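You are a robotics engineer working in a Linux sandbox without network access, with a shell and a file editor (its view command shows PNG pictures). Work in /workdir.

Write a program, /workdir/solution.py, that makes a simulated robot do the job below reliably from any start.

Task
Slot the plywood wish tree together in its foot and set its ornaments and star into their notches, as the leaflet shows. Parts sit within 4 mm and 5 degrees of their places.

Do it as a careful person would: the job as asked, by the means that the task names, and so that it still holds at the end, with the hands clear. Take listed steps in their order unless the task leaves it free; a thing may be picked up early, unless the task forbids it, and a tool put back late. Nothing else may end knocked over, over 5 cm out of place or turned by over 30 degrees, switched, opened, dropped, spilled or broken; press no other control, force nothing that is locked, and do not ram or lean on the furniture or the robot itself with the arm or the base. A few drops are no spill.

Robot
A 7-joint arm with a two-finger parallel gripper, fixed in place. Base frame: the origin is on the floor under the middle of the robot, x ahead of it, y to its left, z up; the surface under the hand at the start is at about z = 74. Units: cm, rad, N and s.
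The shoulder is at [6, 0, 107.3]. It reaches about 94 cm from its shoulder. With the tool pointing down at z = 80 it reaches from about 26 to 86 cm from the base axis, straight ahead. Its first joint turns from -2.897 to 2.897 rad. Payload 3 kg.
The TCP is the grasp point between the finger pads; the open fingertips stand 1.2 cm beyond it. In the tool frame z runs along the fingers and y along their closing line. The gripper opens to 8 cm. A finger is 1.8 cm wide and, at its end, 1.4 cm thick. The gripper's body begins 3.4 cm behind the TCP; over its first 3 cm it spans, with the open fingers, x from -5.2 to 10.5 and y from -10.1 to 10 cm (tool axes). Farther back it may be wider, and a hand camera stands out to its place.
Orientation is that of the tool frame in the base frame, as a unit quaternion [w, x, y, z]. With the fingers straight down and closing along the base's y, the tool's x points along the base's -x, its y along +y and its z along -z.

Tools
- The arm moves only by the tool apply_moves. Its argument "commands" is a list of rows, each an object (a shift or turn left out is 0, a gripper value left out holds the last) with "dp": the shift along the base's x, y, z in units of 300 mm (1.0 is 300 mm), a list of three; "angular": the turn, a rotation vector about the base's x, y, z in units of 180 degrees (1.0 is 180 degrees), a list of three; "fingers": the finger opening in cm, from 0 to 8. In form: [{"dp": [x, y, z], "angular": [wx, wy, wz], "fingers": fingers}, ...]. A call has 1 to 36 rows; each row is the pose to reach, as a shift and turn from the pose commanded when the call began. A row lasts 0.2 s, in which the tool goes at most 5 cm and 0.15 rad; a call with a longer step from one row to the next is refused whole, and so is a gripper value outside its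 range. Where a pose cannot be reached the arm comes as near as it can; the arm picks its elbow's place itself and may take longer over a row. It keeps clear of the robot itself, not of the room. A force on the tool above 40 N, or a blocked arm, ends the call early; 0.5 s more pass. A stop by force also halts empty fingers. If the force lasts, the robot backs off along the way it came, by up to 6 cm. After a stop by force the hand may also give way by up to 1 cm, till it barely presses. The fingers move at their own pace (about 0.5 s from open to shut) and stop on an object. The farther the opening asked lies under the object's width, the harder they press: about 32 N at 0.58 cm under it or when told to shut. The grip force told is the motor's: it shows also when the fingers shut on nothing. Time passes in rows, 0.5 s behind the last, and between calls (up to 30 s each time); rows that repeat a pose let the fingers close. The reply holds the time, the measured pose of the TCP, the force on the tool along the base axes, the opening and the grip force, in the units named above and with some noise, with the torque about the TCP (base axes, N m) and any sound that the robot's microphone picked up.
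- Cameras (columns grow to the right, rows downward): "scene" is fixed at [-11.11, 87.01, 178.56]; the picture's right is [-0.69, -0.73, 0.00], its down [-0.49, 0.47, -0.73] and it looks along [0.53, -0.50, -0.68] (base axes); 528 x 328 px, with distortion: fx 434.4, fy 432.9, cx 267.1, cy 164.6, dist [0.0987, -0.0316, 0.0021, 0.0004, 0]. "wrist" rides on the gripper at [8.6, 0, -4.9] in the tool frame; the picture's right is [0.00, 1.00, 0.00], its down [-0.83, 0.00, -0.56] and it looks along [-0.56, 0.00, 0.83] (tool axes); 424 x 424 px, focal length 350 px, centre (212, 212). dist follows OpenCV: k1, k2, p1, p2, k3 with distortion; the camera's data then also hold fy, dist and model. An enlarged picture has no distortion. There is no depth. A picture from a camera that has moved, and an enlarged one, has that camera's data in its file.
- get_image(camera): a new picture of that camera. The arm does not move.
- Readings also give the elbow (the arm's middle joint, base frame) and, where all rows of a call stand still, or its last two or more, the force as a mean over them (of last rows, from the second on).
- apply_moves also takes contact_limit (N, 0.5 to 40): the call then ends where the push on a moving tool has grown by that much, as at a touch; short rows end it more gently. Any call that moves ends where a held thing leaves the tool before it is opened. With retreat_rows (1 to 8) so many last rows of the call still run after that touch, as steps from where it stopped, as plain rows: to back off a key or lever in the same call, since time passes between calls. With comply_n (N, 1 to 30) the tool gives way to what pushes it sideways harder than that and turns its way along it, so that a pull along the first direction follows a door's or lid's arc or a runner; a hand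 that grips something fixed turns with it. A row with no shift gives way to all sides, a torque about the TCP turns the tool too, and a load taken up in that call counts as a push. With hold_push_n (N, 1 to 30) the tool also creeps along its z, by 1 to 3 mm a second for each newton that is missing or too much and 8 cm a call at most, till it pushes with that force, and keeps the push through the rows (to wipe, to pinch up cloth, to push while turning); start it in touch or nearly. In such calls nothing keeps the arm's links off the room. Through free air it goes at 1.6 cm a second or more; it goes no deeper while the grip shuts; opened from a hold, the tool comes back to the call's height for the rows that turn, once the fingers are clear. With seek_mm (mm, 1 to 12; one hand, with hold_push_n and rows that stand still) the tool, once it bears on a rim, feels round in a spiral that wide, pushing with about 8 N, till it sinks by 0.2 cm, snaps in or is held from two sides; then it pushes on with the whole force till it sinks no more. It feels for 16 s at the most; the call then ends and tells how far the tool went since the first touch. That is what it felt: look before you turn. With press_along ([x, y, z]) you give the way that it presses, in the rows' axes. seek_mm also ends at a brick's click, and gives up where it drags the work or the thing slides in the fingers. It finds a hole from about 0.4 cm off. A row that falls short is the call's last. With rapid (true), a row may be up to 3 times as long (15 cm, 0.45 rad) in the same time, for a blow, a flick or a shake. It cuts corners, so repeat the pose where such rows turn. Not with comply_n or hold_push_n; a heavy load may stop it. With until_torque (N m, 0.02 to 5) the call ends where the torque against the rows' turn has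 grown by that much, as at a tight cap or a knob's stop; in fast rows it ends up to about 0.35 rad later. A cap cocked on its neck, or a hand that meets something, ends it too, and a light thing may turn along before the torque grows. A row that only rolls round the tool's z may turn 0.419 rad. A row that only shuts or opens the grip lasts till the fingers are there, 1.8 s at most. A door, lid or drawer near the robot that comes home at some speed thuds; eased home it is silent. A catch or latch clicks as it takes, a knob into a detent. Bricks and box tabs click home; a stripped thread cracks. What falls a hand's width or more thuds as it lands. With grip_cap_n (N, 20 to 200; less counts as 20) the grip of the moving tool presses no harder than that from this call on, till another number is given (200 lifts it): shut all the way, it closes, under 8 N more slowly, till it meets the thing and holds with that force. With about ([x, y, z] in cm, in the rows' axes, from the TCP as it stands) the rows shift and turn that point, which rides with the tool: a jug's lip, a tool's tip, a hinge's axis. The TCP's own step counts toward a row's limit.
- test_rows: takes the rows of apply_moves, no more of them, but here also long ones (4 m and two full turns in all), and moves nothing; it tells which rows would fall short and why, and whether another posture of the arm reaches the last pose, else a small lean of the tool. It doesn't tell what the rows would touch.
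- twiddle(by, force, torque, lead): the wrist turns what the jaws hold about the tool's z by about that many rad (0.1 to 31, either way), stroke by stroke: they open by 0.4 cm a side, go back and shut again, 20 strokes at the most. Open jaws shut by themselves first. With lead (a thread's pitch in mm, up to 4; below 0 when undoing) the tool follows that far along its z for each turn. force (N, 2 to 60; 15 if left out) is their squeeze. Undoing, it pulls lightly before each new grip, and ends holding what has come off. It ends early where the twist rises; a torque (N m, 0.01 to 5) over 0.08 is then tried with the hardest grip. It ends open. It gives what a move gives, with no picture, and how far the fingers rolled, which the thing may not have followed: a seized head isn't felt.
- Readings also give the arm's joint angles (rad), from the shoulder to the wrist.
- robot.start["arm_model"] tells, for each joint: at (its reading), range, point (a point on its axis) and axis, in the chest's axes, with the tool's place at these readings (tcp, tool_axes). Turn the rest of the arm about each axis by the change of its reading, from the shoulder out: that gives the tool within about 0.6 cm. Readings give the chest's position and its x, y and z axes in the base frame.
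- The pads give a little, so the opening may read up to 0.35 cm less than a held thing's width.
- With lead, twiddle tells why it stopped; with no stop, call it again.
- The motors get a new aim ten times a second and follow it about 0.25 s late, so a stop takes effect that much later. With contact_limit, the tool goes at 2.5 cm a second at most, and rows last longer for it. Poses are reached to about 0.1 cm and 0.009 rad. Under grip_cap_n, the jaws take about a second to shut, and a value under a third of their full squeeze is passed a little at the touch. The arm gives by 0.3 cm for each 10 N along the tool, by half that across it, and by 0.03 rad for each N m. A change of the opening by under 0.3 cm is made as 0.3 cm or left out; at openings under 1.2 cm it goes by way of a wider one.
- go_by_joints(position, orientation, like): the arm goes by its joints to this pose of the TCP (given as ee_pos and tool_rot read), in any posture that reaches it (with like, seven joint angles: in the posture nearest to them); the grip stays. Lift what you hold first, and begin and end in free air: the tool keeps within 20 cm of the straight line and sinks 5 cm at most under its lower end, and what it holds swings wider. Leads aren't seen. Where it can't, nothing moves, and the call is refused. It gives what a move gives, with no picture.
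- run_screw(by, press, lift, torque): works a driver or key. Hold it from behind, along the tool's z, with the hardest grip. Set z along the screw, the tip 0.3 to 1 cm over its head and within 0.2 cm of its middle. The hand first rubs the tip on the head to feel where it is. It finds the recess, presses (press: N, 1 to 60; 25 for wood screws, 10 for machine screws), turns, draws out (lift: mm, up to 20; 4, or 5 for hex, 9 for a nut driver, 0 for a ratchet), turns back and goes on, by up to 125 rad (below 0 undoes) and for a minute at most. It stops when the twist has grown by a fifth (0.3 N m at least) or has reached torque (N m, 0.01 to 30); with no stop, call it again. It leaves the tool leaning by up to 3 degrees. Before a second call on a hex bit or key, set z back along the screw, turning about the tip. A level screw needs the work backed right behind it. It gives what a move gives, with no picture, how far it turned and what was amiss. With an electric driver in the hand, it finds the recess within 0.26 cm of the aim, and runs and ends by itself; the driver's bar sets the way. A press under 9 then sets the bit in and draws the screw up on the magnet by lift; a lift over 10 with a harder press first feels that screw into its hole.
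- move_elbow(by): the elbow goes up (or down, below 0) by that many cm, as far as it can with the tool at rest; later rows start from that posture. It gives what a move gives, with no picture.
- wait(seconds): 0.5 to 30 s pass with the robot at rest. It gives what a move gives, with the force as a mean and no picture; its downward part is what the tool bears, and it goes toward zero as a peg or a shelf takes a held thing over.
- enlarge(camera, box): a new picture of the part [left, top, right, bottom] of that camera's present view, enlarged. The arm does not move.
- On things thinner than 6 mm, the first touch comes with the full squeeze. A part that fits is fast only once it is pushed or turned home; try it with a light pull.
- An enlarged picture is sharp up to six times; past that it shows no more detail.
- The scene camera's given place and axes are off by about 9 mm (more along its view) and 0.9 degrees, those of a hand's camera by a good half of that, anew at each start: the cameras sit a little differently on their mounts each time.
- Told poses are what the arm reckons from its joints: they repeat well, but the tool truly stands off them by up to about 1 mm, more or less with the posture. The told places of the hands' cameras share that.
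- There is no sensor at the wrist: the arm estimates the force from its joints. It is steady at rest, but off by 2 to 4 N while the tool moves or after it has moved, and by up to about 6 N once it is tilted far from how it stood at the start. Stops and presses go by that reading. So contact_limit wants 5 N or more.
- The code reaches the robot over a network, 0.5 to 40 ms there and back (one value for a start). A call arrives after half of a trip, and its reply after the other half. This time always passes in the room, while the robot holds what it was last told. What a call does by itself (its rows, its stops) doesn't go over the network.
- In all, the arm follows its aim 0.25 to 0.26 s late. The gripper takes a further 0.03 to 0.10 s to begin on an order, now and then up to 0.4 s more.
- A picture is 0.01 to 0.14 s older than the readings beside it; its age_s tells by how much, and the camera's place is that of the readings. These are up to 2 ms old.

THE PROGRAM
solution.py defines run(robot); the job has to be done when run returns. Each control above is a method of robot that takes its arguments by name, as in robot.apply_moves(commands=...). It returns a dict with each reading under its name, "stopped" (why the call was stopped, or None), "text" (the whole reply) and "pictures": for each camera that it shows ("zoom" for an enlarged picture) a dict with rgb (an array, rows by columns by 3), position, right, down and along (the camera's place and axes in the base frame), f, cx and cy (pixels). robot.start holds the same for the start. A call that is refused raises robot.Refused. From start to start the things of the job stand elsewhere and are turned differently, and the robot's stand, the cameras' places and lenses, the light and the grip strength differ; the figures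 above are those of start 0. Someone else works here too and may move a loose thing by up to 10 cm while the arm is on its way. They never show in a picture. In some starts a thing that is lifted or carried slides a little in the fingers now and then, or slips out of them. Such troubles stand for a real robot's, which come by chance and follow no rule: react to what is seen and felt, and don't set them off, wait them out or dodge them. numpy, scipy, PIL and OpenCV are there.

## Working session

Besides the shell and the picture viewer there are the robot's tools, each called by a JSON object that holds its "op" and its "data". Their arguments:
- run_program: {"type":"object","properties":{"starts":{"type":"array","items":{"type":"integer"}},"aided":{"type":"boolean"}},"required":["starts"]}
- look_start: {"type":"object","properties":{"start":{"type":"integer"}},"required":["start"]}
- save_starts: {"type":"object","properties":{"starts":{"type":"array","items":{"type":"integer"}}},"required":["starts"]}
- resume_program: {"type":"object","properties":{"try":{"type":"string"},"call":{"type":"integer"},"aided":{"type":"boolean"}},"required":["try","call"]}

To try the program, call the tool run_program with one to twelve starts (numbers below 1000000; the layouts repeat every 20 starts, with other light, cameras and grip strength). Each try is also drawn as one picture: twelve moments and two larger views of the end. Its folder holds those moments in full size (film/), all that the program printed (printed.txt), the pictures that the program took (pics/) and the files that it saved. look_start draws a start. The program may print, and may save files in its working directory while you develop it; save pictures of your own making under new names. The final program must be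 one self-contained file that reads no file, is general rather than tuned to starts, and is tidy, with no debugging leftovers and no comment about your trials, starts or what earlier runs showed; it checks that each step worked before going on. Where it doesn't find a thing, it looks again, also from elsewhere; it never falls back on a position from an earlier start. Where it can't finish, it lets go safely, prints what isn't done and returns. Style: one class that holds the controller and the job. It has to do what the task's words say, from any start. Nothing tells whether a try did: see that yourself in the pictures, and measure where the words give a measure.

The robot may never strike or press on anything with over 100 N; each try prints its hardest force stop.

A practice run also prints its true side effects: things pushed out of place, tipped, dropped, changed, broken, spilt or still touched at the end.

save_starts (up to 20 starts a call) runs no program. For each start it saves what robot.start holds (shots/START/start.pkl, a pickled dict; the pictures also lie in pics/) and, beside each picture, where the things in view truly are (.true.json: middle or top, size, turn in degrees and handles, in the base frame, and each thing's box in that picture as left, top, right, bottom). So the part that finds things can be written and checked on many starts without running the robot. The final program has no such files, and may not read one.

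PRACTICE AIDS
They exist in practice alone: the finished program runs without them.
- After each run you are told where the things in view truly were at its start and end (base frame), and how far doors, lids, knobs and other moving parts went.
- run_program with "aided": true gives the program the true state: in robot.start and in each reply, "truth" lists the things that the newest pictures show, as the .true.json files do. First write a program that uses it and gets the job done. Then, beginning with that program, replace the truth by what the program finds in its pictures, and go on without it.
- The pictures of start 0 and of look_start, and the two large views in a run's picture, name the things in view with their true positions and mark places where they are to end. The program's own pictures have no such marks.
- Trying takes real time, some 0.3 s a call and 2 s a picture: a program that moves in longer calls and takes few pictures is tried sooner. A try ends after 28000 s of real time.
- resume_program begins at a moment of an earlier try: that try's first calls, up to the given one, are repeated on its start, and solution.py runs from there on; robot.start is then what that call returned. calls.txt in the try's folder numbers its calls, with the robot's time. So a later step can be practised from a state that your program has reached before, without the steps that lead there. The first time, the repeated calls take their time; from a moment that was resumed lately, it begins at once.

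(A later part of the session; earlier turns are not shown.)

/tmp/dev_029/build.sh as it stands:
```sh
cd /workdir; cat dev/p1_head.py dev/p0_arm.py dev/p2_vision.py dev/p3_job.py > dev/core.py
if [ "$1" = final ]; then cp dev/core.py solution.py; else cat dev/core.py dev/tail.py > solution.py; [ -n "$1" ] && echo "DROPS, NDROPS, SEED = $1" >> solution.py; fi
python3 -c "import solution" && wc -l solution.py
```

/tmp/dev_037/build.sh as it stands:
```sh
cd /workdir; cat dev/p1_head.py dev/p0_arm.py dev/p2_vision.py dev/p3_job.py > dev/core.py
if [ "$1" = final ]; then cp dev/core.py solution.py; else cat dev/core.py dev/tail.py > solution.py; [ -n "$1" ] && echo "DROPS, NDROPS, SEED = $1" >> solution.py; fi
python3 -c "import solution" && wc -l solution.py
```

```bash
cd /workdir && sed -n 501,1000p dev/p3_job.py
```

```text
    def shoves(self, part):
        """Ways to bring a fallen part into the open with the shut fingertips, from behind or else on its face.

        Each is the fingertips' pose, their stroke, and whether they press down on the part.
        """
        shape, others = part.shape, [thing for thing in self.things if thing is not part]
        cloud, middle = apply(part.pose, shape.cloud[::3]), middle_of(part)

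        def merit(pull):
            rooms = [self.gap(cloud + share * pull, np.zeros(len(cloud)), others) for share in (0.15, 0.4, 0.7, 1)]
            return sum(rooms) + 10 * min(0, *rooms) + 3 * self.is_bare_table(cloud + pull)

        tips = self.hand_points(0)[0]
        hands = []
        for (lean, roll), heading in product(LEANS, np.arange(12) * np.pi / 6):
            axes = turn('z', heading) @ turn('y', lean) @ turn('x', roll) @ DOWNWARD
            points = apply(axes, tips[tips[:, 2] > 1.1])
            hands.append(shifted(axes, -points[points[:, 2] < points[:, 2].min() + 0.02].mean(0)))
        inner = shape.inner[thin_out(len(shape.inner), 14)]
        face = apply(part.pose, np.c_[inner, np.full(len(inner), np.copysign(shape.half, part.pose[2, 2]))])
        face = face[face[:, 2] < self.table + 5.5]
        for pressing, pull in product((False, True), sorted(PULLS, key=merit, reverse=True)[:3]):
            if pressing:
                strokes = [(spot, pull) for spot in face[np.linalg.norm(face - middle - pull / 10, axis=1).argsort()]]
            else:
                backs = np.outer(np.arange(2.4, shape.radius + 3, 0.7), pull / np.linalg.norm(pull))
                strokes = [(np.append(middle[:2], self.table) - back, back + 0.6 * pull) for back in backs]
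            for (spot, stroke), hand in product(strokes, hands):
                tool = shifted(hand, spot + 0.35 * UP)
                poses = [tool @ pose((0, 0, -4))] + [shifted(tool, share * stroke) for share in (0, 0.3, 0.6, 1)]
                if (self.clearance(tool, 0, [part] * pressing) > 0.15 and not self.tries(tool)
                        and self.feasible(poses, 0, [part], 0.15)):
                    yield tool, stroke, pressing

    def way_in(self, seat, part, tool_on_part, opening):
        """The seat's pose, turned to the side from which a part so held can be set in, or None."""
        ways = []
        for face in FACES:
            place = self.seat_pose(seat) @ face
            tool = place @ tool_on_part
            poses = tool, shifted(tool, seat.gates[0] * UP), tool @ pose((0, 0, -4))
            if self.feasible(poses, opening, [part], 0.3 if seat.on_tree and not self.held else 0.0):
                ways.append((self.awkwardness(tool), place))
        return min(ways, key=lambda way: way[0])[1] if ways else None

    def choices(self, seats, holds):
        """For each seat that can be filled as the tree stands: the seat, the part and its hold."""
        for seat in seats:
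            ways = {}
            for part, grip, face in holds:
                if part.kind == seat.kind:
                    if id(grip) not in ways:
                        ways[id(grip)] = self.way_in(seat, part, grip.carried, grip.opening)
                    if ways[id(grip)] is not None and self.room_to_take(part, grip, face, [part]):
                        yield seat, part, grip, face
                        break

    def count_choices(self, seats, holds, angle, shift):
        """How many of the seats could be filled if the tree were turned and shifted."""
        before = self.foot.pose
        self.set_tree(self.turn_path(angle, shift)[-1] @ before)
        count = len(list(self.choices(seats, holds)))
        self.set_tree(before)
        return count

    def turns(self, seats, holds):
        """Angles and shifts of the tree that bring some of the seats within reach, the best first."""
        angles = np.arange(-12, 13) * np.pi / 12
        counts = [self.count_choices(seats, holds, angle, SHIFTS[0]) for angle in angles]
        steady = np.min([counts, counts[-2:-1] + counts[:-1], counts[1:] + counts[1:2]], axis=0)
        ranked = np.argsort(0.3 * np.abs(angles) - counts - steady)
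        for k in chain((k for k in ranked if counts[k]), (k for k in ranked if not counts[k])):
            for shift in self.roomy_shifts(angles[k])[:4 if counts[k] else None] if angles[k] else ():
                if self.count_choices(seats, holds, angles[k], shift) >= max(1, steady[k]):
                    yield angles[k], shift

    def is_bare_table(self, points):
        """Whether a picture of the survey showed plain table under all the points."""
        bare = np.zeros(len(points), bool)
        for view in self.overview:
            table = (np.abs(self.codes(view)[..., :2]).max(-1) < 0.09).astype(np.float32)
            bare |= sample(table, self.project(view, points)[None])[0] > 0.5
        return bare.mean() > 0.95

    def lying_places(self):
        """Poses of the hand that lay the held part down, as flat as can be, where it is easy to take again."""
        part, normal = self.held, self.in_hand[:3, 2]
        others = [thing for thing in self.things if thing is not part]
        again = next(grip for grip in GRIPS[part.kind] if grip.shallow)
        laid = turn('y', np.clip(-np.arctan(normal[0] / (normal[2] + 1e-9)), -0.9, 0.9)) @ DOWNWARD
        points, padding = self.hand_points(self.reading['width'], part)
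        middle = apply(laid @ self.in_hand, part.shape.centre)
        laid = shifted(laid, (-middle[0], -middle[1], -(apply(laid, points)[:, 2] - padding).min()))
        laid = turn('z', np.pi - bearing((laid @ self.in_hand)[:3, 1])) @ laid
        flat = pose((0, 0, PLY / 2)) @ turn('z', np.pi / 2) @ pose(-part.shape.centre)
        here = middle_of(part)
        spots = [(*self.shoulder[:2], self.table) + radius * turn('z', self.azimuth(here) + swing)[:3, 0]
                 for radius, swing in product(range(32, 72, 4), np.arange(-12, 13) / 10)]
        for spot, swing in product(sorted(spots, key=lambda spot: np.linalg.norm(spot - here)), (0, 1, -1, 2, -2, 4)):
            frame = pose(spot) @ turn('z', self.azimuth(spot) + swing * np.pi / 4)
            lying = new_thing(part.kind, frame @ flat)
            cloud = apply(lying.pose, part.shape.cloud[::5])
            tools = [frame @ laid, lifted(lying.pose, again)]
            tools += [frame @ turn('z', twist) @ flat @ again.tool for twist in (-0.2, 0.2)]
            if (self.gap(cloud, np.zeros(len(cloud)), others) > 2.0 and not self.in_sweep(lying, 14)
                    and self.is_bare_table(cloud)
                    and self.feasible([tool @ pose((0, 0, back)) for tool in tools for back in (-0.5, -4)],
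                                      again.opening + 0.5, [part], 0.0)):
                yield tools[0]

    # ------------------------------------------------------------------ handling

    def mislay(self, part):
        """Gives up what is known of a part's place, so that it is searched for."""
        self.forget(part)
        self.trouble_spot = middle_of(part)

    def lose(self, part):
        self.held = None
        self.mislay(part)
        raise RuntimeError(f'the {part.kind} slipped out of the fingers')

    def locate(self, part, freedom):
        """Measures a part that is about to be taken; its rack or holder is taken to have moved with it."""
        view, before = self.snap(part), part.pose
        group = [thing for thing in self.things if part.stand and among(part.stand, (thing, thing.stand))]
        if self.in_sight(part, view) and self.fit([part], [view], freedom, reach=1.0) < 0.55:
            self.mislay(part)
            self.forget(*group)
            raise RuntimeError(f'the {part.kind} is not where it was')
        if np.linalg.norm((part.pose - before)[:2, 3]) > 0.5:
            for thing in group:
                if thing is not part:
                    thing.pose = part.pose @ inverse(before) @ thing.pose

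    def touch_down(self, tool, reach, spare):
        """Feels for something within `reach` of this pose and stays `spare` above it; False if there is nothing."""
        met = True
        with suppress(RuntimeError):
            for height in np.arange(reach, -reach - 0.01, -0.2):
                self.move(shifted(tool, height * UP), pace=0.5, rest=2)
                if (self.tool() - self.aim)[2, 3] > 0.17:
                    break
            else:
                met = False
        self.move(shifted(self.aim, UP * ((self.tool() - self.aim)[2, 3] + spare)))
        return met

    def approach(self, part, grip, face):
        """Stops short of the part, measures it from there and puts the open fingers round it."""
        for _ in range(3):
            tool = part.pose @ face @ grip.tool
            self.opening = float(grip.opening)
            self.travel(tool @ pose((0, 0, -4)), then=[tool, lifted(part.pose @ face, grip)])
            if among(part, self.tree()):
                if not self.fit_tree([self.snap()], NUDGED, 0.6):
                    raise RuntimeError('the tree is not where it was')
            else:
                self.locate(part, LYING if grip.shallow else UPRIGHT)
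            off = inverse(tool) @ part.pose @ face @ grip.tool
            if np.linalg.norm(off[:3, 3]) < 0.6 and np.linalg.norm(rotation_vector(off)) < 0.08:
                break
        tool = tool @ off
        self.move(tool @ pose((0, 0, -3)))
        self.move(tool @ pose((0, 0, -1.2)), rest=2)
        tool = shifted(tool, (self.aim - self.tool())[:3, 3] * (1, 1, 0))
        if grip.shallow:
            self.touch_down(tool, 0.3, 0.06)
        else:
            self.move(tool, pace=0.5)

    def close_on(self, part, grip):
        """Shuts the fingers, and makes sure that they stop at the part's width."""
        with suppress(RuntimeError):
            self.set_fingers(0)
        width = self.reading['width']
        if self.reading['stopped'] or width < 0.4 or abs(width - grip.width) > 0.45 + grip.shallow:
            self.let_go(grip)
            if not among(part, self.tree()):
                self.mislay(part)
            raise RuntimeError(f'the fingers did not close on the {part.kind} as they should')

    def let_go(self, grip):
        self.held = None
        self.set_fingers(min(8, max(grip.opening, self.reading['width'] + 0.8)))
        self.move(self.aim @ pose((0, 0, -4)))

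    def release(self):
        """Stops pressing the held part on what bears it, and lets go."""
        self.move(shifted(self.aim, (self.tool() - self.aim)[2, 3] * UP))
        self.let_go(self.grip)

    def stand_up(self, part, grip):
        """Raises a lying panel about its lower end in a slack grip, and grips it again when it stands."""
        hinge, pivot, slack = part.pose, pose((0, grip.lever, 0)), self.reading['width'] - 0.05
        angle, hold = np.arctan2(hinge[2, 2], hinge[2, 1]), inverse(hinge @ pivot) @ self.aim
        self.set_fingers(grip.opening)
        self.set_fingers(slack)
        self.follow([shifted(hinge @ turn('x', share * angle) @ pivot @ turn('x', -share * SWIVEL) @ hold,
                             -max(0, 4 * share - 3) * SLIDE * UP) for share in np.linspace(0, 1, 39)])
        self.set_fingers(0)
        self.in_hand = inverse(self.tool()) @ hinge @ turn('x', angle)

    def pick(self, part, grip, face):
        """Takes a part, lifts it and measures how it is held."""
        self.tried_grips.append(part.pose @ face @ grip.tool)
        self.approach(part, grip, face)
        if part.stand:
            self.homes[part.kind] = part.pose
        self.close_on(part, grip)
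        part.pose, part.stand = part.pose @ face, None
        self.held, self.grip = part, grip
        self.in_hand = inverse(self.tool()) @ part.pose
        if grip.lever:
            self.stand_up(part, grip)
        self.move(shifted(self.aim, 2.5 * UP), pace=0.6, rest=2)
        self.measure_held()

    def shove(self, part, tool, stroke, pressing):
        """Pushes a part over the table with the shut fingertips, or presses lightly on it and draws it."""
        self.tried_grips.append(tool)
        self.opening = 0.0
        self.travel(tool @ pose((0, 0, -4)), then=[tool, shifted(tool, stroke)])
        self.doubt_tree()
        part.pose = shifted(part.pose, stroke / 3)
        self.mislay(part)
        if pressing:
            self.move(tool, pace=0.6)
            self.feel([tool] * 8 + self.line(tool, shifted(tool, stroke), pace=0.4, short=True),
                      hold_push_n=5, press_along=(-UP).tolist())
        else:
            self.touch_down(shifted(tool, -0.35 * UP), 0.3, 0.18)
            self.move(shifted(self.aim, stroke), pace=0.5)
            self.move(shifted(self.aim, -0.1 * stroke))
        self.move(self.aim @ pose((0, 0, -4)))

    def free(self, part):
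        """Lifts or shoves a part out of a place from which it cannot be set in; gives False if it can do neither."""
        grip = next(self.rescue_grips(part), None)
        handled = sum(np.linalg.norm(tool[:3, 3] - middle_of(part)) < part.shape.radius for tool in self.tried_grips)
        shove = next(self.shoves(part), None) if grip is None or handled % 3 == 2 else None
        if shove:
            self.shove(part, *shove)
        elif grip:
            self.pick(part, grip, FACES[0])
        return bool(shove or grip)

    def measure_held(self):
        """Measures how the part sits in the fingers, where it may have slid or swung; gives the view.

        A weak match is trusted only for a small change. The view is None if nothing matches at all.
        """
        part = self.held
        view = self.snap(part, margin=0.8)

        def best_of(view, places, freedom, reach):
            trials = [new_thing(part.kind, place) for place in places]
            for trial in trials:
                trial.quality = self.fit([trial], [view], freedom, view.tool[:3, :3], reach)
            return max(trials, key=lambda trial: trial.quality)

        self.forget(part)
        best = best_of(view, [view.tool @ self.in_hand], IN_HAND, 0.2)
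        if best.quality < 0.75:
            wide = self.snap(part, margin=4)
            places = [shifted(wide.tool @ turn('y', swing) @ turn('x', roll), -drop * UP) @ self.in_hand
                      for drop, swing, roll in product((0, 1, 2), (0, 0.3, -0.3, 0.6, -0.6), (0, 0.25, -0.25))]
            slid = best_of(view, [best_of(wide, places, SLID, 0.8).pose], IN_HAND, 0.2)
            best = slid if slid.quality > best.quality + 0.12 else best
        self.things.append(part)
        change = inverse(view.tool @ self.in_hand) @ best.pose
        slight = np.linalg.norm(change[:3, 3]) < 0.3 and np.linalg.norm(rotation_vector(change)) < 0.06
        if best.quality > (0.5 if slight else 0.65):
            part.pose, self.in_hand = best.pose, inverse(view.tool) @ best.pose
        return view if best.quality > 0.3 else None

    def line_up(self, seat):
        """Measures the held part and the tree below it; gives the seat's pose, facing as the part does."""
        views = [self.measure_held()]
        if views[0] is None:
            raise RuntimeError(f'the {seat.kind} is not seen in the fingers')
        if seat.on_tree:
            views.append(self.snap(self.foot))
            if not self.fit_tree(views, NUDGED, 0.5) and self.in_sight(self.foot, views[1]):
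                raise RuntimeError('the tree is not where it was')
        place = self.seat_pose(seat)
        return place @ FACES[int(place[:3, 0] @ self.held.pose[:3, 0] < 0)]

    def sink(self, place, top, bottom):
        """Lowers the held part over the place in short steps till it meets something.

        Gives its pose over the place while it was free, and whether it met anything.
        """
        tool, lags, free = place @ inverse(self.in_hand), [], []
        for height in [top, top - 0.5, *np.arange(top - 0.95, bottom - 0.1, -0.25)]:
            self.move(shifted(tool, height * UP), pace=0.5, rest=2)
            lags.append(self.held.pose[2, 3] - height)
            if lags[-1] - np.median(lags[:-1] or lags) > 0.17:
                return np.median(free[-4:], axis=0), True
            free.append(inverse(place) @ self.held.pose)
            if len(lags) == 2:
                off = (self.held.pose - place)[:3, 3] * (1, 1, 0)
                twist = rotation_vector(self.held.pose @ inverse(place))[2]
                tool = pose(place[:3, 3] - off) @ turn('z', -0.7 * twist) @ pose(-place[:3, 3]) @ tool
                free = [np.eye(4)]
        return free[-1], False

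    def enter(self, seat, top, bottom):
        """Takes the held part through one gate, trying ever farther from where it was blocked before.

        A part that goes into a block has to meet the floor of the slot. A panel that straddles the other
        would drag the tree if it were shifted, so it is leant about where they cross.
        """
        narrow = bottom == 0 and (seat.kind in PANELS or not seat.on_tree)
        play = np.array([0.2, 0.035 if narrow else 0.1])
        offsets = np.array(list(product(np.arange(-4, 5) * 0.1, np.arange(-25, 26) * 0.02)))
        chances = np.ones(len(offsets))
        for count in range(36 if seat.kind in PANELS else 10):
            place, width = self.line_up(seat), self.reading['width']
            spread = 0.1 + count * np.array([0.003, 0.012])
            x, z = offsets[np.argmax(chances / (1 + ((offsets / spread) ** 2).sum(1)) ** 2)]
            lean = turn('x', -z / CROSSING if narrow and len(seat.gates) > 1 else 0)
            free, met = self.sink(place @ pose((x, 0, z)) @ lean, top, bottom - 0.55 * narrow)
            tried = free[[0, 2], 3] + (x, z)
            pushed = (inverse(place) @ self.held.pose)[2, 3] - tried[1]
            if abs(self.reading['width'] - width) > 0.08 or not met and bottom == 0:
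                self.measure_held()
            height = (self.held.pose - place)[2, 3]
            if narrow and not met:
                raise RuntimeError(f'nothing bears the {seat.kind} where its slot should be')
            if height < 0.45 if bottom == 0 else not met:
                return height
            chances *= 1 - 0.8 * np.exp(-(((offsets - tried) / play) ** 4).sum(1))
            if not narrow:  # A notch's bevel pushes the part toward the notch.
                chances *= np.where(pushed * (offsets[:, 1] - tried[1]) > 0, 1 + 20 * abs(pushed), 1)
            self.move(shifted(self.aim, (top + 0.2 - height) * UP), pace=0.5, rest=2)
        raise RuntimeError(f'the {seat.kind} does not go in')

    def insert(self, seat):
        """Carries the held part to a seat, sets it in and lets go; on failure it is drawn out again."""
        part = self.held
        for _ in range(3):
            place = self.way_in(seat, part, inverse(self.in_hand), self.grip.opening)
            if place is None:
                raise RuntimeError(f'the {part.kind} cannot be set in as it is held')
            tool = place @ inverse(self.in_hand)
            self.travel(shifted(tool, (seat.gates[0] + 0.3) * UP), then=[tool])
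            if np.abs(self.line_up(seat) @ inverse(self.in_hand) - tool)[:3, 3].max() < 0.4:
                break
        try:
            for top, below in zip(seat.gates, seat.gates[1:]):
                height = self.enter(seat, top, top - 2.0)
                self.move(shifted(self.aim, (below + 0.2 - height) * UP), pace=0.6, rest=2)
            self.enter(seat, seat.gates[-1], 0.0)
        except RuntimeError:
            if self.held:
                self.move(shifted(self.aim, (seat.gates[0] + 0.3 - (part.pose - place)[2, 3]) * UP), pace=0.6)
            raise
        self.release()
        part.pose = self.seat_pose(seat)

    def put_down(self):
        """Puts the held part back in its slot or, if it cannot stand as it is held, lays it on the table."""
        part = self.held
        if part.kind in self.homes and not self.grip.shallow:
            home = SimpleNamespace(kind=part.kind, offset=self.homes.pop(part.kind), gates=(2.9,), on_tree=False)
            if self.way_in(home, part, inverse(self.in_hand), self.grip.opening) is not None:
                return self.insert(home)
        tool = next(self.lying_places(), None)
        if tool is None:
            raise RuntimeError(f'there is no place to put the {part.kind} down')
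        self.travel(shifted(tool, 2.5 * UP), then=[tool])
        self.sink(tool @ self.in_hand, 2.0, -0.3)
        self.release()
        self.mislay(part)

    # ------------------------------------------------------------------ the job

    def fill(self, seat):
        """Sets the held part into its seat on the tree and checks it."""
        part = self.held
        try:
            self.insert(seat)
        except RuntimeError:
            self.doubt_tree()
            raise
        seat.part, seat.checked = part, False
        self.check_seat(seat)

    def advance(self):
        """Does the next thing that the job needs."""
        if self.foot is None:
            return self.survey()
        if self.held:
            return self.put_down()
        self.least_bend = WRIST_BENDS[0]
        step = next((step for step in self.steps if not all(seat.part for seat in step)), [])
        seats = [seat for seat in step if not seat.part]
        for seat in seats:
            if self.wanted(seat.kind):
                return self.search(seat.kind)
        parts = [part for part in self.of_kind(*(seat.kind for seat in seats)) if not among(part, self.tree())]
        if not any(self.covers_foot(part) for part in parts):
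            if self.tree_in_doubt:
                self.find_tree()
            for seat in self.seats:
                if seat.part and not seat.checked and len(seats) == len(step):
                    self.check_seat(seat)
        if seats:
            self.set_one(seats, parts)

    def set_one(self, seats, parts):
        """Sets one of the parts into one of the seats, or clears the way for that; fallen parts come first."""
        self.least_bend = min(WRIST_BENDS)
        takeable = [hold[0] for hold in self.holds(parts) if self.room_to_take(*hold, [hold[0]])]
        astray = [part for part in parts if not part.stand and (not among(part, takeable) or self.in_sweep(part))]
        for bend in WRIST_BENDS:
            self.least_bend = bend
            holds = self.holds(parts)
            for group in astray, parts:
                for seat, *hold in self.choices(seats, [hold for hold in holds if among(hold[0], group)]):
                    self.pick(*hold)
                    return self.fill(seat)
                if group is astray and any(self.free(part) for part in astray):
                    return
            if holds and len(self.tree()) > 1 and any(self.turn_tree(*way) for way in self.turns(seats, holds)):
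                return
        if not (any(self.free(part) for part in parts) or self.turn_anyhow(0.8)):
            raise RuntimeError('no part of this step can be taken to its place')

    def attempt(self, action):
        """Runs the action and gives whether it worked."""
        try:
            action()
            return True
        except (RuntimeError, self.robot.Refused) as trouble:
            print(f'setback: {trouble}')
            return False

    def set_down_here(self):
        """Lowers the held part till it meets what is under it, and lets go."""
        lowest = apply(self.held.pose, self.held.shape.cloud)[:, 2].min()
        way = self.line(self.aim, shifted(self.aim, (self.table - 0.5 - lowest) * UP))
        self.feel(way, contact_limit=6)
        self.let_go(self.grip)

    def finish(self):
        """Frees the hand, takes it clear and tells how the job stands."""
        for action in self.put_down, self.put_down, self.set_down_here:
            if self.held:
                self.attempt(action)
        self.attempt(self.rise)
        left = [f'{seat.kind} ({"not checked" if seat.part else "not set"})'
                for seat in self.seats if not seat.checked]
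        print('not done: ' + ', '.join(left) if left else 'the tree is finished')

    def run(self):
        """Works on till the tree is finished or one part has failed too often."""
        most_filled, rounds, setbacks = 0, 0, 0
        while rounds < 40 and setbacks < 10 and not all(seat.part and seat.checked for seat in self.seats):
            rounds += 1
            setbacks += not self.attempt(self.advance)
            if len(self.tree()) > most_filled:
                most_filled, rounds, setbacks = len(self.tree()), 0, 0
        self.finish()


def run(robot):
    WishTree(robot).run()
```

```bash
cd /workdir && cat dev/tail.py && sh dev/build.sh "['parcel','ball','bell'], 1, 77" && awk 'length>120' dev/core.py | wc -l
```

```text
# ---- development logging
import pickle as _pk, time as _tm, traceback as _tb
np.set_printoptions(precision=2, suppress=True, linewidth=200)
DROPS, NDROPS, SEED = [], 0, 0
class Dev(WishTree):
    def __init__(s, robot):
        s.f = open('log.txt', 'w'); s.n = 0; s.depth = 0; s.quiet = 0; s.views = []; s.lined = np.eye(4)
        super().__init__(robot)
        s.rng = np.random.default_rng(int(robot.start['pictures']['wrist']['rgb'].sum()) + SEED); s.carry = 0
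        s.drops = [str(k) for k in s.rng.permutation(DROPS)[:NDROPS]]
    def pick(s, *a):
        s.carry = 1
        try: super().pick(*a)
        finally: s.carry = 0
    def log(s, *a):
        print('%4.0f' % s.reading['time'], ' ' * s.depth, *a, file=s.f, flush=True)
    def make_view(s, pic):
        v = super().make_view(pic); v.n = s.n; s.n += 1
        s.views.append(dict(pic=pic, width=s.reading['width'], things=[(t.kind, t.pose) for t in s.things], err=s.camera_error, tint=s.table_tint, table=s.table, fits=[]))
        return v
    def detect(s, kind, view, *a, **k):
        s.quiet += 1; r = super().detect(kind, view, *a, **k); s.quiet -= 1
        if r is not None and r.quality > 0.45: s.log('detect', kind, 'v%d' % view.n, '%.2f' % r.quality, r.pose[:3, 3])
        return r
    def fit(s, group, views, *a, **k):
        b = group[0].pose; q = super().fit(group, views, *a, **k)
        if not s.quiet and a[0] is not SLID and (q > 0.55 or a[0] is not IN_SLOT):
            g = group[0]; c = g.shape.centre
            d = np.linalg.norm(apply(g.pose, c) - apply(b, c)); r = np.degrees(np.linalg.norm(rotation_vector(g.pose @ inverse(b))))
            s.log('fit' if d > 0.25 or r > 2 or q < 0.72 else '  ok', g.kind + '+' * (len(group) > 1), 'v%d' % views[0].n, '%.2f' % q, g.pose[:3, 3], 'd%.2f r%.1f' % (d, r))
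            s.views[views[0].n]['fits'].append([(t.kind, t.pose) for t in group])
        return q
    def follow(s, poses, rest=1):
        if s.held and s.held.kind in s.drops and len(poses) > 12 and s.carry == 0:
            s.drops.remove(s.held.kind); k = int(s.rng.integers(1, len(poses) - 3)); poses = list(poses)
            if k > 12: super().follow(poses[:k - 12], 0); poses = poses[k - 12:]; k = 12
            rows = s.rows(poses[:k + 3])
            for r in rows[k:]: r['fingers'] = min(8, s.reading['width'] + 1.2)
            s.reading = s.robot.apply_moves(commands=rows); s.aim = s.tool(); s.log('FORCED DROP', s.held.kind, np.array(s.reading['ee_pos']))
            poses = [s.aim] * 3
        try: super().follow(poses, rest)
        finally:
            r = s.reading
            s.log('  at', np.array(r['ee_pos']), 'e', (s.tool() - poses[-1])[:3, 3], (1000 * rotation_vector(s.tool() @ inverse(poses[-1]))).astype(int), 'F', r['ft_force'], 'w', r['width'], *(['q', np.array(r['joint angles'])] if len(poses) > 6 else []), r['stopped'] or '')
    def feel(s, poses, **k):
        am = s.robot.apply_moves; first = []
        r = am(commands=s.rows(poses), **k); s.log('FEEL', np.array(r['ee_pos']), r['ft_force'], r['text'][:200].replace('\n', ' '))
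        s.reading = am(commands=s.rows([shifted(s.aim, 0.6 * UP)] * 3)); s.aim = s.tool()
    def line_up(s, seat):
        s.lined = super().line_up(seat); return s.lined
    def in_reach(s, poses):
        reply = s.robot.test_rows(commands=s.rows([poses[k] for k in thin_out(len(poses), 30)]))
        if 'fall short' in reply['text']: s.log('TEST', reply['text'])
        return 'fall short' not in reply['text']
    def find_leaflet(s, *a):
        s.quiet += 1; super().find_leaflet(*a); s.quiet -= 1
        s.log('leaflet', [('%.2f' % t.quality, t.pose[:3, 3]) for t in s.of_kind('leaflet')])
def _wrap(name):
    orig = getattr(Dev, name)
    def f(s, *a, **k):
        s.log('>' + name, *[getattr(x, 'kind', None) or ('w%.1f/%.0f' % (x.width, np.degrees(np.arctan2(-x.tool[2, 2], -x.tool[1, 2]))) if hasattr(x, 'opening') else '%.2f' % x if isinstance(x, float) else '') for x in a]); s.depth += 1
        try:
            r = orig(s, *a, **k)
            if name == 'sink': s.log('<sink', 'x %.2f z %.2f yaw %.3f h %.2f' % (r[0][0, 3], r[0][2, 3], rotation_vector(r[0])[1], (s.held.pose - a[0])[2, 3]), 'aim', (inverse(s.lined) @ a[0])[[0, 2], 3])
            if isinstance(r, (float, bool, np.bool_)): s.log('<' + name, round(float(r), 2))
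            return r
        except RuntimeError as e:
            if not hasattr(e, 'told'): s.log('!!', name, e); e.told = 1
            raise
        finally: s.depth -= 1
    setattr(Dev, name, f)
for _n in 'survey calibrate solve_camera read_rack examine turn_tree pick insert enter check_seat put_down sink shove feel_top unwind search search_seat lying_places_ recover verify lay_down find_tree put_back'.split():
    if hasattr(WishTree, _n): _wrap(_n)
def run(robot):
    d = Dev(robot)
    try: d.run()
    except Exception:
        print(_tb.format_exc().splitlines()[-1]); open('trace.txt', 'w').write(_tb.format_exc())
    print('filled', ''.join(x.kind[:2] + ' ' if x.part else '-- ' for x in d.seats))
    _pk.dump(dict(views=d.views, start=robot.start, things=[(t.kind, t.pose) for t in d.things]), open('views.pkl', 'wb'))
1904 solution.py
0
```

{"op": "run_program", "data": {"starts": [240,241,242,243,244,245,246,247]}}

```text
start 240: the program ran to its end; ended at 1197 s after 744 calls; force stops 1, the hardest at 40 N; side effects: none; picture: runs/041_start240/film.png
truly, at the start (base frame, cm): tree foot middle [67.9, 20.7, 75.3], turned -4.0 degrees; light green tree panel middle [62.6, 51.1, 83.1], turned -70.0 degrees; dark green tree panel middle [64.0, -5.7, 84.9], turned -69.0 degrees; ball ornament middle [39.8, 40.1, 76.9], turned -52.0 degrees; bell ornament middle [43.9, 34.9, 76.9], turned -52.0 degrees; parcel ornament middle [48.0, 29.7, 76.9], turned -52.0 degrees; parcel ornament middle [52.8, 17.6, 76.9], turned -95.0 degrees; star ornament middle [52.2, 11.0, 77.4], turned -95.0 degrees; ball ornament middle [51.6, 4.4, 76.9], turned -95.0 degrees; bell ornament middle [50.9, -2.1, 76.9], turned -95.0 degrees; ornament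 holder middle [43.9, 34.9, 74.8], turned -52.0 degrees
truly, at the end (base frame, cm): tree foot middle [67.8, 23.6, 75.3], turned -168.0 degrees; light green tree panel middle [67.9, 23.6, 83.3], turned -169.0 degrees; dark green tree panel middle [67.9, 23.6, 85.1], turned 102.0 degrees; ball ornament middle [58.9, 21.9, 80.5], turned 101.0 degrees; bell ornament middle [65.9, 32.6, 80.5], turned 12.0 degrees; parcel ornament middle [73.3, 24.7, 86.2], turned -79.0 degrees; parcel ornament middle [62.4, 22.6, 86.2], turned -79.0 degrees; star ornament middle [67.9, 23.6, 94.9], turned 11.0 degrees; ball ornament middle [77.0, 25.4, 80.5], turned -79.0 degrees; bell ornament middle [69.8, 14.6, 80.5], turned -169.0 degrees; ornament holder middle [51.9, 7.7, 74.8], turned -96.0 degrees
setback: the ball slipped out of the fingers
the tree is finished
filled li da be be ba ba pa pa st

start 241: the program ran to its end; ended at 1006 s after 703 calls; force stops 0; side effects: none; picture: runs/041_start241/film.png
truly, at the start (base frame, cm): tree foot middle [52.7, 23.5, 75.3], turned 82.0 degrees; light green tree panel middle [72.8, 50.9, 83.1], turned -116.0 degrees; dark green tree panel middle [65.9, 8.3, 84.9], turned -88.0 degrees; ball ornament middle [59.7, 56.3, 76.9], turned -94.0 degrees; bell ornament middle [59.3, 49.7, 76.9], turned -94.0 degrees; parcel ornament middle [58.9, 43.2, 76.9], turned -94.0 degrees; parcel ornament middle [55.1, 9.3, 76.9], turned -99.0 degrees; star ornament middle [54.1, 2.7, 77.4], turned -99.0 degrees; ball ornament middle [53.0, -3.8, 76.9], turned -99.0 degrees; bell ornament middle [52.0, -10.3, 76.9], turned -99.0 degrees
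truly, at the end (base frame, cm): tree foot middle [53.1, 24.9, 75.3], turned -23.0 degrees; light green tree panel middle [53.1, 24.8, 83.3], turned 157.0 degrees; dark green tree panel middle [53.1, 24.9, 85.2], turned -113.0 degrees; ball ornament middle [44.7, 28.5, 80.5], turned -114.0 degrees; bell ornament middle [49.5, 16.4, 80.5], turned -22.0 degrees; parcel ornament middle [58.2, 22.6, 86.2], turned -114.0 degrees; parcel ornament middle [48.0, 27.1, 86.2], turned 67.0 degrees; star ornament middle [53.2, 24.9, 94.9], turned -23.0 degrees; ball ornament middle [61.5, 21.2, 80.5], turned -115.0 degrees; bell ornament middle [56.6, 33.4, 80.6], turned -22.0 degrees
setback: the parcel slipped out of the fingers
the tree is finished
filled li da be be ba ba pa pa st

start 242: the program ran to its end; ended at 1635 s after 1018 calls; force stops 0; side effects: none; picture: runs/041_start242/film.png
truly, at the start (base frame, cm): tree foot middle [71.5, 15.3, 75.3], turned 56.0 degrees; light green tree panel middle [68.4, 39.2, 83.1], turned -78.0 degrees; dark green tree panel middle [69.1, -4.6, 84.9], turned -128.0 degrees; ball ornament middle [50.9, 39.3, 76.9], turned -78.0 degrees; bell ornament middle [52.2, 32.8, 76.9], turned -78.0 degrees; parcel ornament middle [53.5, 26.3, 76.9], turned -78.0 degrees; parcel ornament middle [54.0, 12.5, 76.9], turned -89.0 degrees; star ornament middle [54.0, 5.9, 77.4], turned -89.0 degrees; ball ornament middle [54.1, -0.7, 76.9], turned -89.0 degrees; bell ornament middle [54.2, -7.3, 76.9], turned -89.0 degrees; ornament holder middle [52.2, 32.8, 74.8], turned -78.0 degrees
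truly, at the end (base frame, cm): tree foot middle [71.1, 16.8, 75.3], turned -16.0 degrees; light green tree panel middle [71.1, 16.8, 83.3], turned 163.0 degrees; dark green tree panel middle [71.1, 16.8, 85.1], turned -106.0 degrees; ball ornament middle [62.3, 19.4, 80.5], turned 73.0 degrees; bell ornament middle [68.6, 7.9, 80.5], turned 165.0 degrees; parcel ornament middle [76.5, 15.1, 86.2], turned -107.0 degrees; parcel ornament middle [65.8, 18.4, 86.2], turned 74.0 degrees; star ornament middle [71.1, 16.8, 94.9], turned -17.0 degrees; ball ornament middle [79.9, 14.1, 80.5], turned -107.0 degrees; bell ornament middle [73.5, 25.7, 80.5], turned -16.0 degrees; ornament holder middle [54.0, 2.4, 74.8], turned -89.0 degrees
setback: the tree is not where it was
setback: the bell slipped out of the fingers
the tree is finished
filled li da be be ba ba pa pa st

start 243: the program ran to its end; ended at 3264 s after 1841 calls; force stops 0; side effects: none; picture: runs/041_start243/film.png
truly, at the start (base frame, cm): tree foot middle [70.3, 11.6, 75.3], turned -179.0 degrees; light green tree panel middle [65.8, 37.7, 83.1], turned -87.0 degrees; dark green tree panel middle [66.6, -11.5, 84.9], turned -93.0 degrees; ball ornament middle [55.8, 47.7, 76.9], turned -120.0 degrees; bell ornament middle [52.5, 42.0, 76.9], turned -120.0 degrees; parcel ornament middle [49.2, 36.3, 76.9], turned -120.0 degrees; parcel ornament middle [53.1, 18.6, 76.9], turned -101.0 degrees; star ornament middle [51.8, 12.1, 77.4], turned -101.0 degrees; ball ornament middle [50.5, 5.6, 76.9], turned -101.0 degrees; bell ornament middle [49.2, -0.8, 76.9], turned -101.0 degrees; ornament holder middle [51.2, 8.9, 74.8], turned -101.0 degrees; panel holder middle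 [66.6, -11.5, 75.2], turned -93.0 degrees
truly, at the end (base frame, cm): tree foot middle [69.0, 12.3, 75.3], turned 23.0 degrees; light green tree panel middle [69.0, 12.3, 83.3], turned -157.0 degrees; dark green tree panel middle [69.0, 12.3, 85.1], turned 114.0 degrees; ball ornament middle [77.5, 15.8, 80.5], turned -67.0 degrees; bell ornament middle [65.2, 20.7, 80.5], turned 24.0 degrees; parcel ornament middle [36.3, 12.3, 75.7], turned 65.0 degrees; parcel ornament middle [53.1, 18.6, 76.9], turned -101.0 degrees; star ornament middle [51.8, 12.1, 77.4], turned -101.0 degrees; ball ornament middle [60.5, 8.8, 80.5], turned 113.0 degrees; bell ornament middle [72.8, 3.8, 80.5], turned -156.0 degrees; ornament holder middle [51.2, 8.9, 74.8], turned -101.0 degrees
setback: the parcel slipped out of the fingers
setback: a parcel is not to be found
setback: a parcel is not to be found
setback: a parcel is not to be found
setback: a parcel is not to be found
setback: a parcel is not to be found
setback: a parcel is not to be found
setback: a parcel is not to be found
setback: a parcel is not to be found
setback: a parcel is not to be found
not done: light (not checked), dark (not checked), bell (not checked), bell (not checked), ball (not checked), ball (not checked), parcel (not set), parcel (not set), star (not set)
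filled li da be be ba ba -- -- --

start 244: the program ran to its end; ended at 1474 s after 1042 calls; force stops 0; side effects: none; picture: runs/041_start244/film.png
truly, at the start (base frame, cm): tree foot middle [42.1, 67.0, 75.3], turned 37.0 degrees; light green tree panel middle [29.0, 85.0, 83.1], turned -56.0 degrees; dark green tree panel middle [57.6, 44.8, 84.9], turned -50.0 degrees; ball ornament middle [12.8, 67.3, 76.9], turned -41.0 degrees; bell ornament middle [17.8, 63.0, 76.9], turned -41.0 degrees; parcel ornament middle [22.8, 58.7, 76.9], turned -41.0 degrees; parcel ornament middle [35.7, 42.9, 76.9], turned -64.0 degrees; star ornament middle [38.6, 37.0, 77.4], turned -64.0 degrees; ball ornament middle [41.4, 31.0, 76.9], turned -64.0 degrees; bell ornament middle [44.3, 25.1, 76.9], turned -64.0 degrees; ornament holder middle [40.0, 34.0, 74.8], turned -64.0 degrees; panel holder middle [57.6, 44.8, 75.2], turned -50.0 degrees
truly, at the end (base frame, cm): tree foot middle [39.5, 61.5, 75.3], turned 14.0 degrees; light green tree panel middle [39.5, 61.6, 83.3], turned 14.0 degrees; dark green tree panel middle [39.5, 61.6, 85.2], turned -76.0 degrees; ball ornament middle [30.6, 59.4, 80.5], turned -76.0 degrees; bell ornament middle [41.7, 52.6, 80.6], turned 14.0 degrees; parcel ornament middle [34.1, 60.2, 86.2], turned 104.0 degrees; parcel ornament middle [44.9, 62.9, 86.2], turned -76.0 degrees; star ornament middle [39.6, 61.6, 94.9], turned 14.0 degrees; ball ornament middle [48.4, 63.8, 80.5], turned -76.0 degrees; bell ornament middle [37.2, 70.5, 80.6], turned 14.0 degrees
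setback: the light does not go in
setback: the ball slipped out of the fingers
the tree is finished
filled li da be be ba ba pa pa st

start 245: the program ran to its end; ended at 968 s after 656 calls; force stops 0; side effects: none; picture: runs/041_start245/film.png
truly, at the start (base frame, cm): tree foot middle [71.7, 12.2, 75.3], turned 150.0 degrees; light green tree panel middle [72.1, 40.8, 83.1], turned -101.0 degrees; dark green tree panel middle [69.9, -17.5, 84.9], turned -124.0 degrees; ball ornament middle [51.1, 36.4, 76.9], turned -97.0 degrees; bell ornament middle [50.3, 29.9, 76.9], turned -97.0 degrees; parcel ornament middle [49.4, 23.4, 76.9], turned -97.0 degrees; parcel ornament middle [51.5, 11.8, 76.9], turned -88.0 degrees; star ornament middle [51.7, 5.2, 77.4], turned -88.0 degrees; ball ornament middle [51.9, -1.4, 76.9], turned -88.0 degrees; bell ornament middle [52.2, -8.0, 76.9], turned -88.0 degrees; ornament holder middle [50.3, 29.9, 74.8], turned -97.0 degrees; ornament holder middle [51.8, 1.9, 74.8], turned -88.0 degrees; panel holder middle [72.1, 40.8, 75.2], turned -101.0 degrees
truly, at the end (base frame, cm): tree foot middle [71.5, 11.8, 75.3], turned 136.0 degrees; light green tree panel middle [71.5, 11.8, 83.3], turned -44.0 degrees; dark green tree panel middle [71.5, 11.8, 85.1], turned -133.0 degrees; ball ornament middle [64.9, 18.2, 80.5], turned -134.0 degrees; bell ornament middle [77.8, 18.6, 80.5], turned -43.0 degrees; parcel ornament middle [75.5, 7.9, 86.2], turned -134.0 degrees; parcel ornament middle [67.5, 15.7, 86.2], turned 46.0 degrees; star ornament middle [71.5, 11.9, 94.9], turned -44.0 degrees; ball ornament middle [78.1, 5.4, 80.5], turned -134.0 degrees; bell ornament middle [65.2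, 5.1, 80.5], turned 137.0 degrees; ornament holder middle [51.8, 1.9, 74.8], turned -88.0 degrees
setback: the bell slipped out of the fingers
setback: the bell cannot be set in as it is held
the tree is finished
filled li da be be ba ba pa pa st

start 246: the program ran to its end; ended at 1018 s after 708 calls; force stops 0; side effects: none; picture: runs/041_start246/film.png
truly, at the start (base frame, cm): tree foot middle [50.4, 25.8, 75.3], turned -174.0 degrees; light green tree panel middle [66.3, 49.3, 83.1], turned -107.0 degrees; dark green tree panel middle [63.9, 4.2, 84.9], turned -75.0 degrees; ball ornament middle [54.9, 52.7, 76.9], turned -98.0 degrees; bell ornament middle [53.9, 46.2, 76.9], turned -98.0 degrees; parcel ornament middle [52.9, 39.7, 76.9], turned -98.0 degrees; parcel ornament middle [47.8, 10.3, 76.9], turned -94.0 degrees; star ornament middle [47.3, 3.7, 77.4], turned -94.0 degrees; ball ornament middle [46.8, -2.9, 76.9], turned -94.0 degrees; bell ornament middle [46.3, -9.4, 76.9], turned -94.0 degrees; ornament holder middle [47.1, 0.4, 74.8], turned -94.0 degrees; panel holder middle [63.9, 4.2, 75.2], turned -75.0 degrees
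truly, at the end (base frame, cm): tree foot middle [49.1, 24.9, 75.3], turned 11.0 degrees; light green tree panel middle [49.1, 24.9, 83.3], turned -169.0 degrees; dark green tree panel middle [49.1, 24.9, 85.1], turned 101.0 degrees; ball ornament middle [40.1, 23.1, 80.5], turned -79.0 degrees; bell ornament middle [47.4, 33.9, 80.5], turned -169.0 degrees; parcel ornament middle [54.5, 26.0, 86.2], turned -79.0 degrees; parcel ornament middle [43.6, 23.8, 86.2], turned -79.0 degrees; star ornament middle [49.1, 24.8, 94.9], turned 11.0 degrees; ball ornament middle [58.0, 26.6, 80.5], turned -79.0 degrees; bell ornament middle [50.8, 15.8, 80.5], turned -169.0 degrees
setback: the parcel slipped out of the fingers
the tree is finished
filled li da be be ba ba pa pa st

start 247: the program ran to its end; ended at 977 s after 673 calls; force stops 0; side effects: none; picture: runs/041_start247/film.png
truly, at the start (base frame, cm): tree foot middle [71.9, 33.2, 75.3], turned -85.0 degrees; light green tree panel middle [69.6, 58.3, 83.1], turned -71.0 degrees; dark green tree panel middle [70.6, -0.4, 84.9], turned -96.0 degrees; ball ornament middle [57.1, 56.7, 76.9], turned -89.0 degrees; bell ornament middle [57.2, 50.1, 76.9], turned -89.0 degrees; parcel ornament middle [57.3, 43.5, 76.9], turned -89.0 degrees; parcel ornament middle [41.5, 28.1, 76.9], turned -70.0 degrees; star ornament middle [43.8, 21.8, 77.4], turned -70.0 degrees; ball ornament middle [46.0, 15.6, 76.9], turned -70.0 degrees; bell ornament middle [48.2, 9.4, 76.9], turned -70.0 degrees; ornament holder middle [44.9, 18.7, 74.8], turned -70.0 degrees; panel holder middle [70.6, -0.4, 75.2], turned -96.0 degrees
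truly, at the end (base frame, cm): tree foot middle [70.2, 33.7, 75.3], turned 122.0 degrees; light green tree panel middle [70.1, 33.8, 83.3], turned 122.0 degrees; dark green tree panel middle [70.2, 33.8, 85.2], turned -148.0 degrees; ball ornament middle [65.2, 41.5, 80.5], turned -147.0 degrees; bell ornament middle [78.0, 38.6, 80.5], turned 122.0 degrees; parcel ornament middle [67.1, 38.4, 86.2], turned -148.0 degrees; parcel ornament middle [73.1, 29.1, 86.2], turned 32.0 degrees; star ornament middle [70.2, 33.7, 94.9], turned -57.0 degrees; ball ornament middle [75.1, 26.0, 80.5], turned -147.0 degrees; bell ornament middle [62.4, 28.9, 80.5], turned -58.0 degrees; ornament holder middle [44.8, 18.7, 74.8], turned -70.0 degrees
setback: the bell slipped out of the fingers
setback: the parcel slipped out of the fingers
the tree is finished
filled li da be be ba ba pa pa st
```

```bash
cd /workdir && grep -n "FORCED\|!!\|>search\|>examine\|detect parcel\|fit parcel" runs/041_start243/log.txt | sed -n 1,70p; cat dev/vw.py
```

```text
465: 617   FORCED DROP parcel [ 51.3   33.71 100.08]
467: 619   !! insert the parcel slipped out of the fingers
468: 619  >search 
495: 651   detect parcel v101 0.56 [42.88 78.19 77.37]
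496: 651   >examine parcel
499: 664    detect parcel v102 0.46 [46.3  79.1  77.34]
500: 664    detect parcel v103 0.53 [39.44 80.1  77.85]
501: 664    fit parcel v102 0.00 [43.49 76.32 79.49] d3.03 r12.1
502: 664    fit parcel v102 0.34 [46.37 79.79 76.67] d0.68 r8.4
503: 664    fit parcel v102 0.26 [39.34 79.91 78.08] d0.30 r0.4
516: 689   detect parcel v107 0.50 [50.99 77.81 77.63]
517: 689   >examine parcel
520: 701    detect parcel v108 0.49 [47.74 77.66 78.57]
521: 701    detect parcel v109 0.46 [47.89 79.57 78.42]
522: 701    fit parcel v108 0.14 [50.69 77.44 77.78] d0.27 r19.7
523: 701    fit parcel v108 0.33 [47.61 77.49 78.73] d0.45 r5.8
524: 701    fit parcel v108 0.00 [44.45 75.5  83.81] d7.78 r8.9
527: 711   >examine parcel
530: 722    fit parcel v111 0.14 [25.4  83.14 75.23] d0.95 r13.2
531: 722    fit parcel v111 0.33 [30.73 80.25 76.95] d0.06 r1.4
532: 722    fit parcel v111 0.35 [28.26 80.59 77.62] d1.17 r7.9
554: 786   detect parcel v119 0.48 [62.9  17.48 78.99]
555: 786   >examine parcel
558: 795    fit parcel v120 0.00 [62.53 17.74 78.8 ] d0.07 r22.4
559: 795    fit parcel v120 0.24 [57.49 13.87 74.11] d0.91 r22.1
563: 804   >examine parcel
566: 814    fit parcel v123 0.00 [62.7  -9.2  86.74] d6.40 r25.4
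567: 814    fit parcel v123 0.00 [64.12 -6.02 78.2 ] d3.54 r79.7
568: 814    fit parcel v123 0.07 [64.15 -1.5  81.25] d3.29 r81.8
572: 823   >examine parcel
575: 835    fit parcel v126 0.20 [73.14 19.7  75.26] d0.80 r18.5
580: 843   detect parcel v128 0.51 [59.03  7.89 78.45]
581: 843   >examine parcel
584: 857    fit parcel v129 0.09 [58.88  7.96 78.19] d0.46 r12.1
585: 857    fit parcel v129 0.07 [61.42  5.51 81.75] d1.11 r58.9
589: 866   >examine parcel
592: 875    fit parcel v132 0.04 [81.64 -1.95 80.37] d0.30 r8.2
593: 875    fit parcel v132 0.00 [91.44 -0.19 76.11] d0.00 r0.0
620: 935   !! search a parcel is not to be found
621: 935  >search 
634: 953   >examine parcel
637: 962    fit parcel v143 0.00 [73.11 19.05 78.39] d1.12 r17.2
638: 962    fit parcel v143 0.00 [75.98 17.73 75.3 ] d0.00 r0.0
652: 975   detect parcel v147 0.46 [72.03 76.54 78.55]
653: 975   >examine parcel
656: 987    fit parcel v148 0.24 [73.61 77.12 78.41] d1.60 r11.5
657: 987    fit parcel v148 0.26 [70.36 75.45 77.04] d0.35 r15.1
658: 987    fit parcel v148 0.43 [69.01 78.09 77.09] d0.62 r0.7
671:1014   detect parcel v153 0.47 [25.1  78.98 76.59]
672:1014   >examine parcel
675:1025    fit parcel v154 0.23 [25.05 79.81 75.49] d1.19 r15.4
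676:1025    fit parcel v154 0.35 [29.04 82.29 74.85] d0.26 r12.3
677:1025    fit parcel v154 0.00 [23.18 74.73 86.76] d15.65 r24.0
680:1034   detect parcel v156 0.46 [25.43 79.67 76.62]
681:1034   >examine parcel
684:1045    detect parcel v157 0.49 [29.18 80.06 77.9 ]
685:1045    detect parcel v158 0.47 [31.19 81.07 77.23]
686:1045    fit parcel v157 0.25 [25.66 79.99 76.14] d0.26 r14.4
687:1045    fit parcel v157 0.39 [29.19 79.47 78.7 ] d0.78 r6.4
688:1045    fit parcel v157 0.46 [31.3  81.3  76.87] d0.61 r5.2
695:1076   detect parcel v161 0.55 [36.68 75.72 77.02]
696:1076   >examine parcel
699:1087    detect parcel v162 0.48 [37.92 76.52 81.7 ]
700:1087    fit parcel v162 0.00 [37.47 78.25 76.42] d2.37 r51.7
701:1087    fit parcel v162 0.00 [38.65 74.07 84.45] d3.85 r4.5
702:1087    fit parcel v162 0.27 [37.5  80.27 78.63] d0.99 r20.2
707:1098   detect parcel v164 0.48 [54.05 78.7  75.62]
708:1098   >examine parcel
711:1111    fit parcel v165 0.19 [53.91 77.58 76.3 ] d0.83 r19.1
712:1111    fit parcel v165 0.26 [54.8  79.69 75.42] d0.43 r9.7
import sys,pickle; sys.path.insert(0,'/workdir/dev')
from core import *
np.set_printoptions(precision=2,suppress=True,linewidth=200)
def load(run):
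    D=pickle.load(open(f'/workdir/runs/{run}/views.pkl','rb')); return D,WishTree(SimpleNamespace(start=D['start']))
th=new_thing
def setup(D,w,n):
    e=D['views'][n]; w.reading=dict(w.reading,width=e['width']); w.camera_error=e['err']; w.table=e['table']; w.table_tint=e['tint'] if e['tint'] is not None else D['views'][-1]['tint']
    w.things=[th(*t) for t in e['things']]; v=w.make_view(e['pic']); fitted=[]
    for g in e['fits']:
        for k,p in g:
            c=[t for t in w.things if t.kind==k]; t=min(c,key=lambda t:np.linalg.norm((t.pose-p)[:3,3])) if c else th(k,p)
            t.pose=p
            if not any(t is x for x in fitted): fitted.append(t)
    return v,fitted
def draw(w,v,things,sc=1.4):
    im=cv2.resize(v.rgb.astype('u1'),None,fx=sc,fy=sc,interpolation=cv2.INTER_CUBIC)
    for t in things:
        e=w.find_edges(t,v,0.08) if t.kind in COLOURS else None
        if e is None: continue
        for a,m in zip(w.project(v,e[0]),e[2]): cv2.circle(im,tuple(np.round((a+.5)*sc-.5).astype(int)),1,(0,255,255) if abs(m)<max(1.2,.036*e[3]) else (255,0,255),-1)
    return np.ascontiguousarray(im[...,::-1])
if __name__=='__main__':
    ims=[]
    for a in sys.argv[2:]:
        run,n=a.split(':') if ':' in a else (sys.argv[1],a); D,w=load(run); v,f=setup(D,w,int(n)); im=draw(w,v,f or w.things,1.2 if len(sys.argv)<6 else 0.95); cv2.putText(im,a,(3,14),0,.5,(0,255,255),1); ims.append(im)
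    H=max(i.shape[0] for i in ims); W=max(i.shape[1] for i in ims); ims=[cv2.copyMakeBorder(i,0,H-i.shape[0],0,W-i.shape[1],0) for i in ims]
    n=min(4,len(ims))
    while len(ims)%n: ims.append(ims[0]*0)
    cv2.imwrite('/workdir/dev/m.png',np.vstack([np.hstack(ims[k:k+n]) for k in range(0,len(ims),n)]))
```

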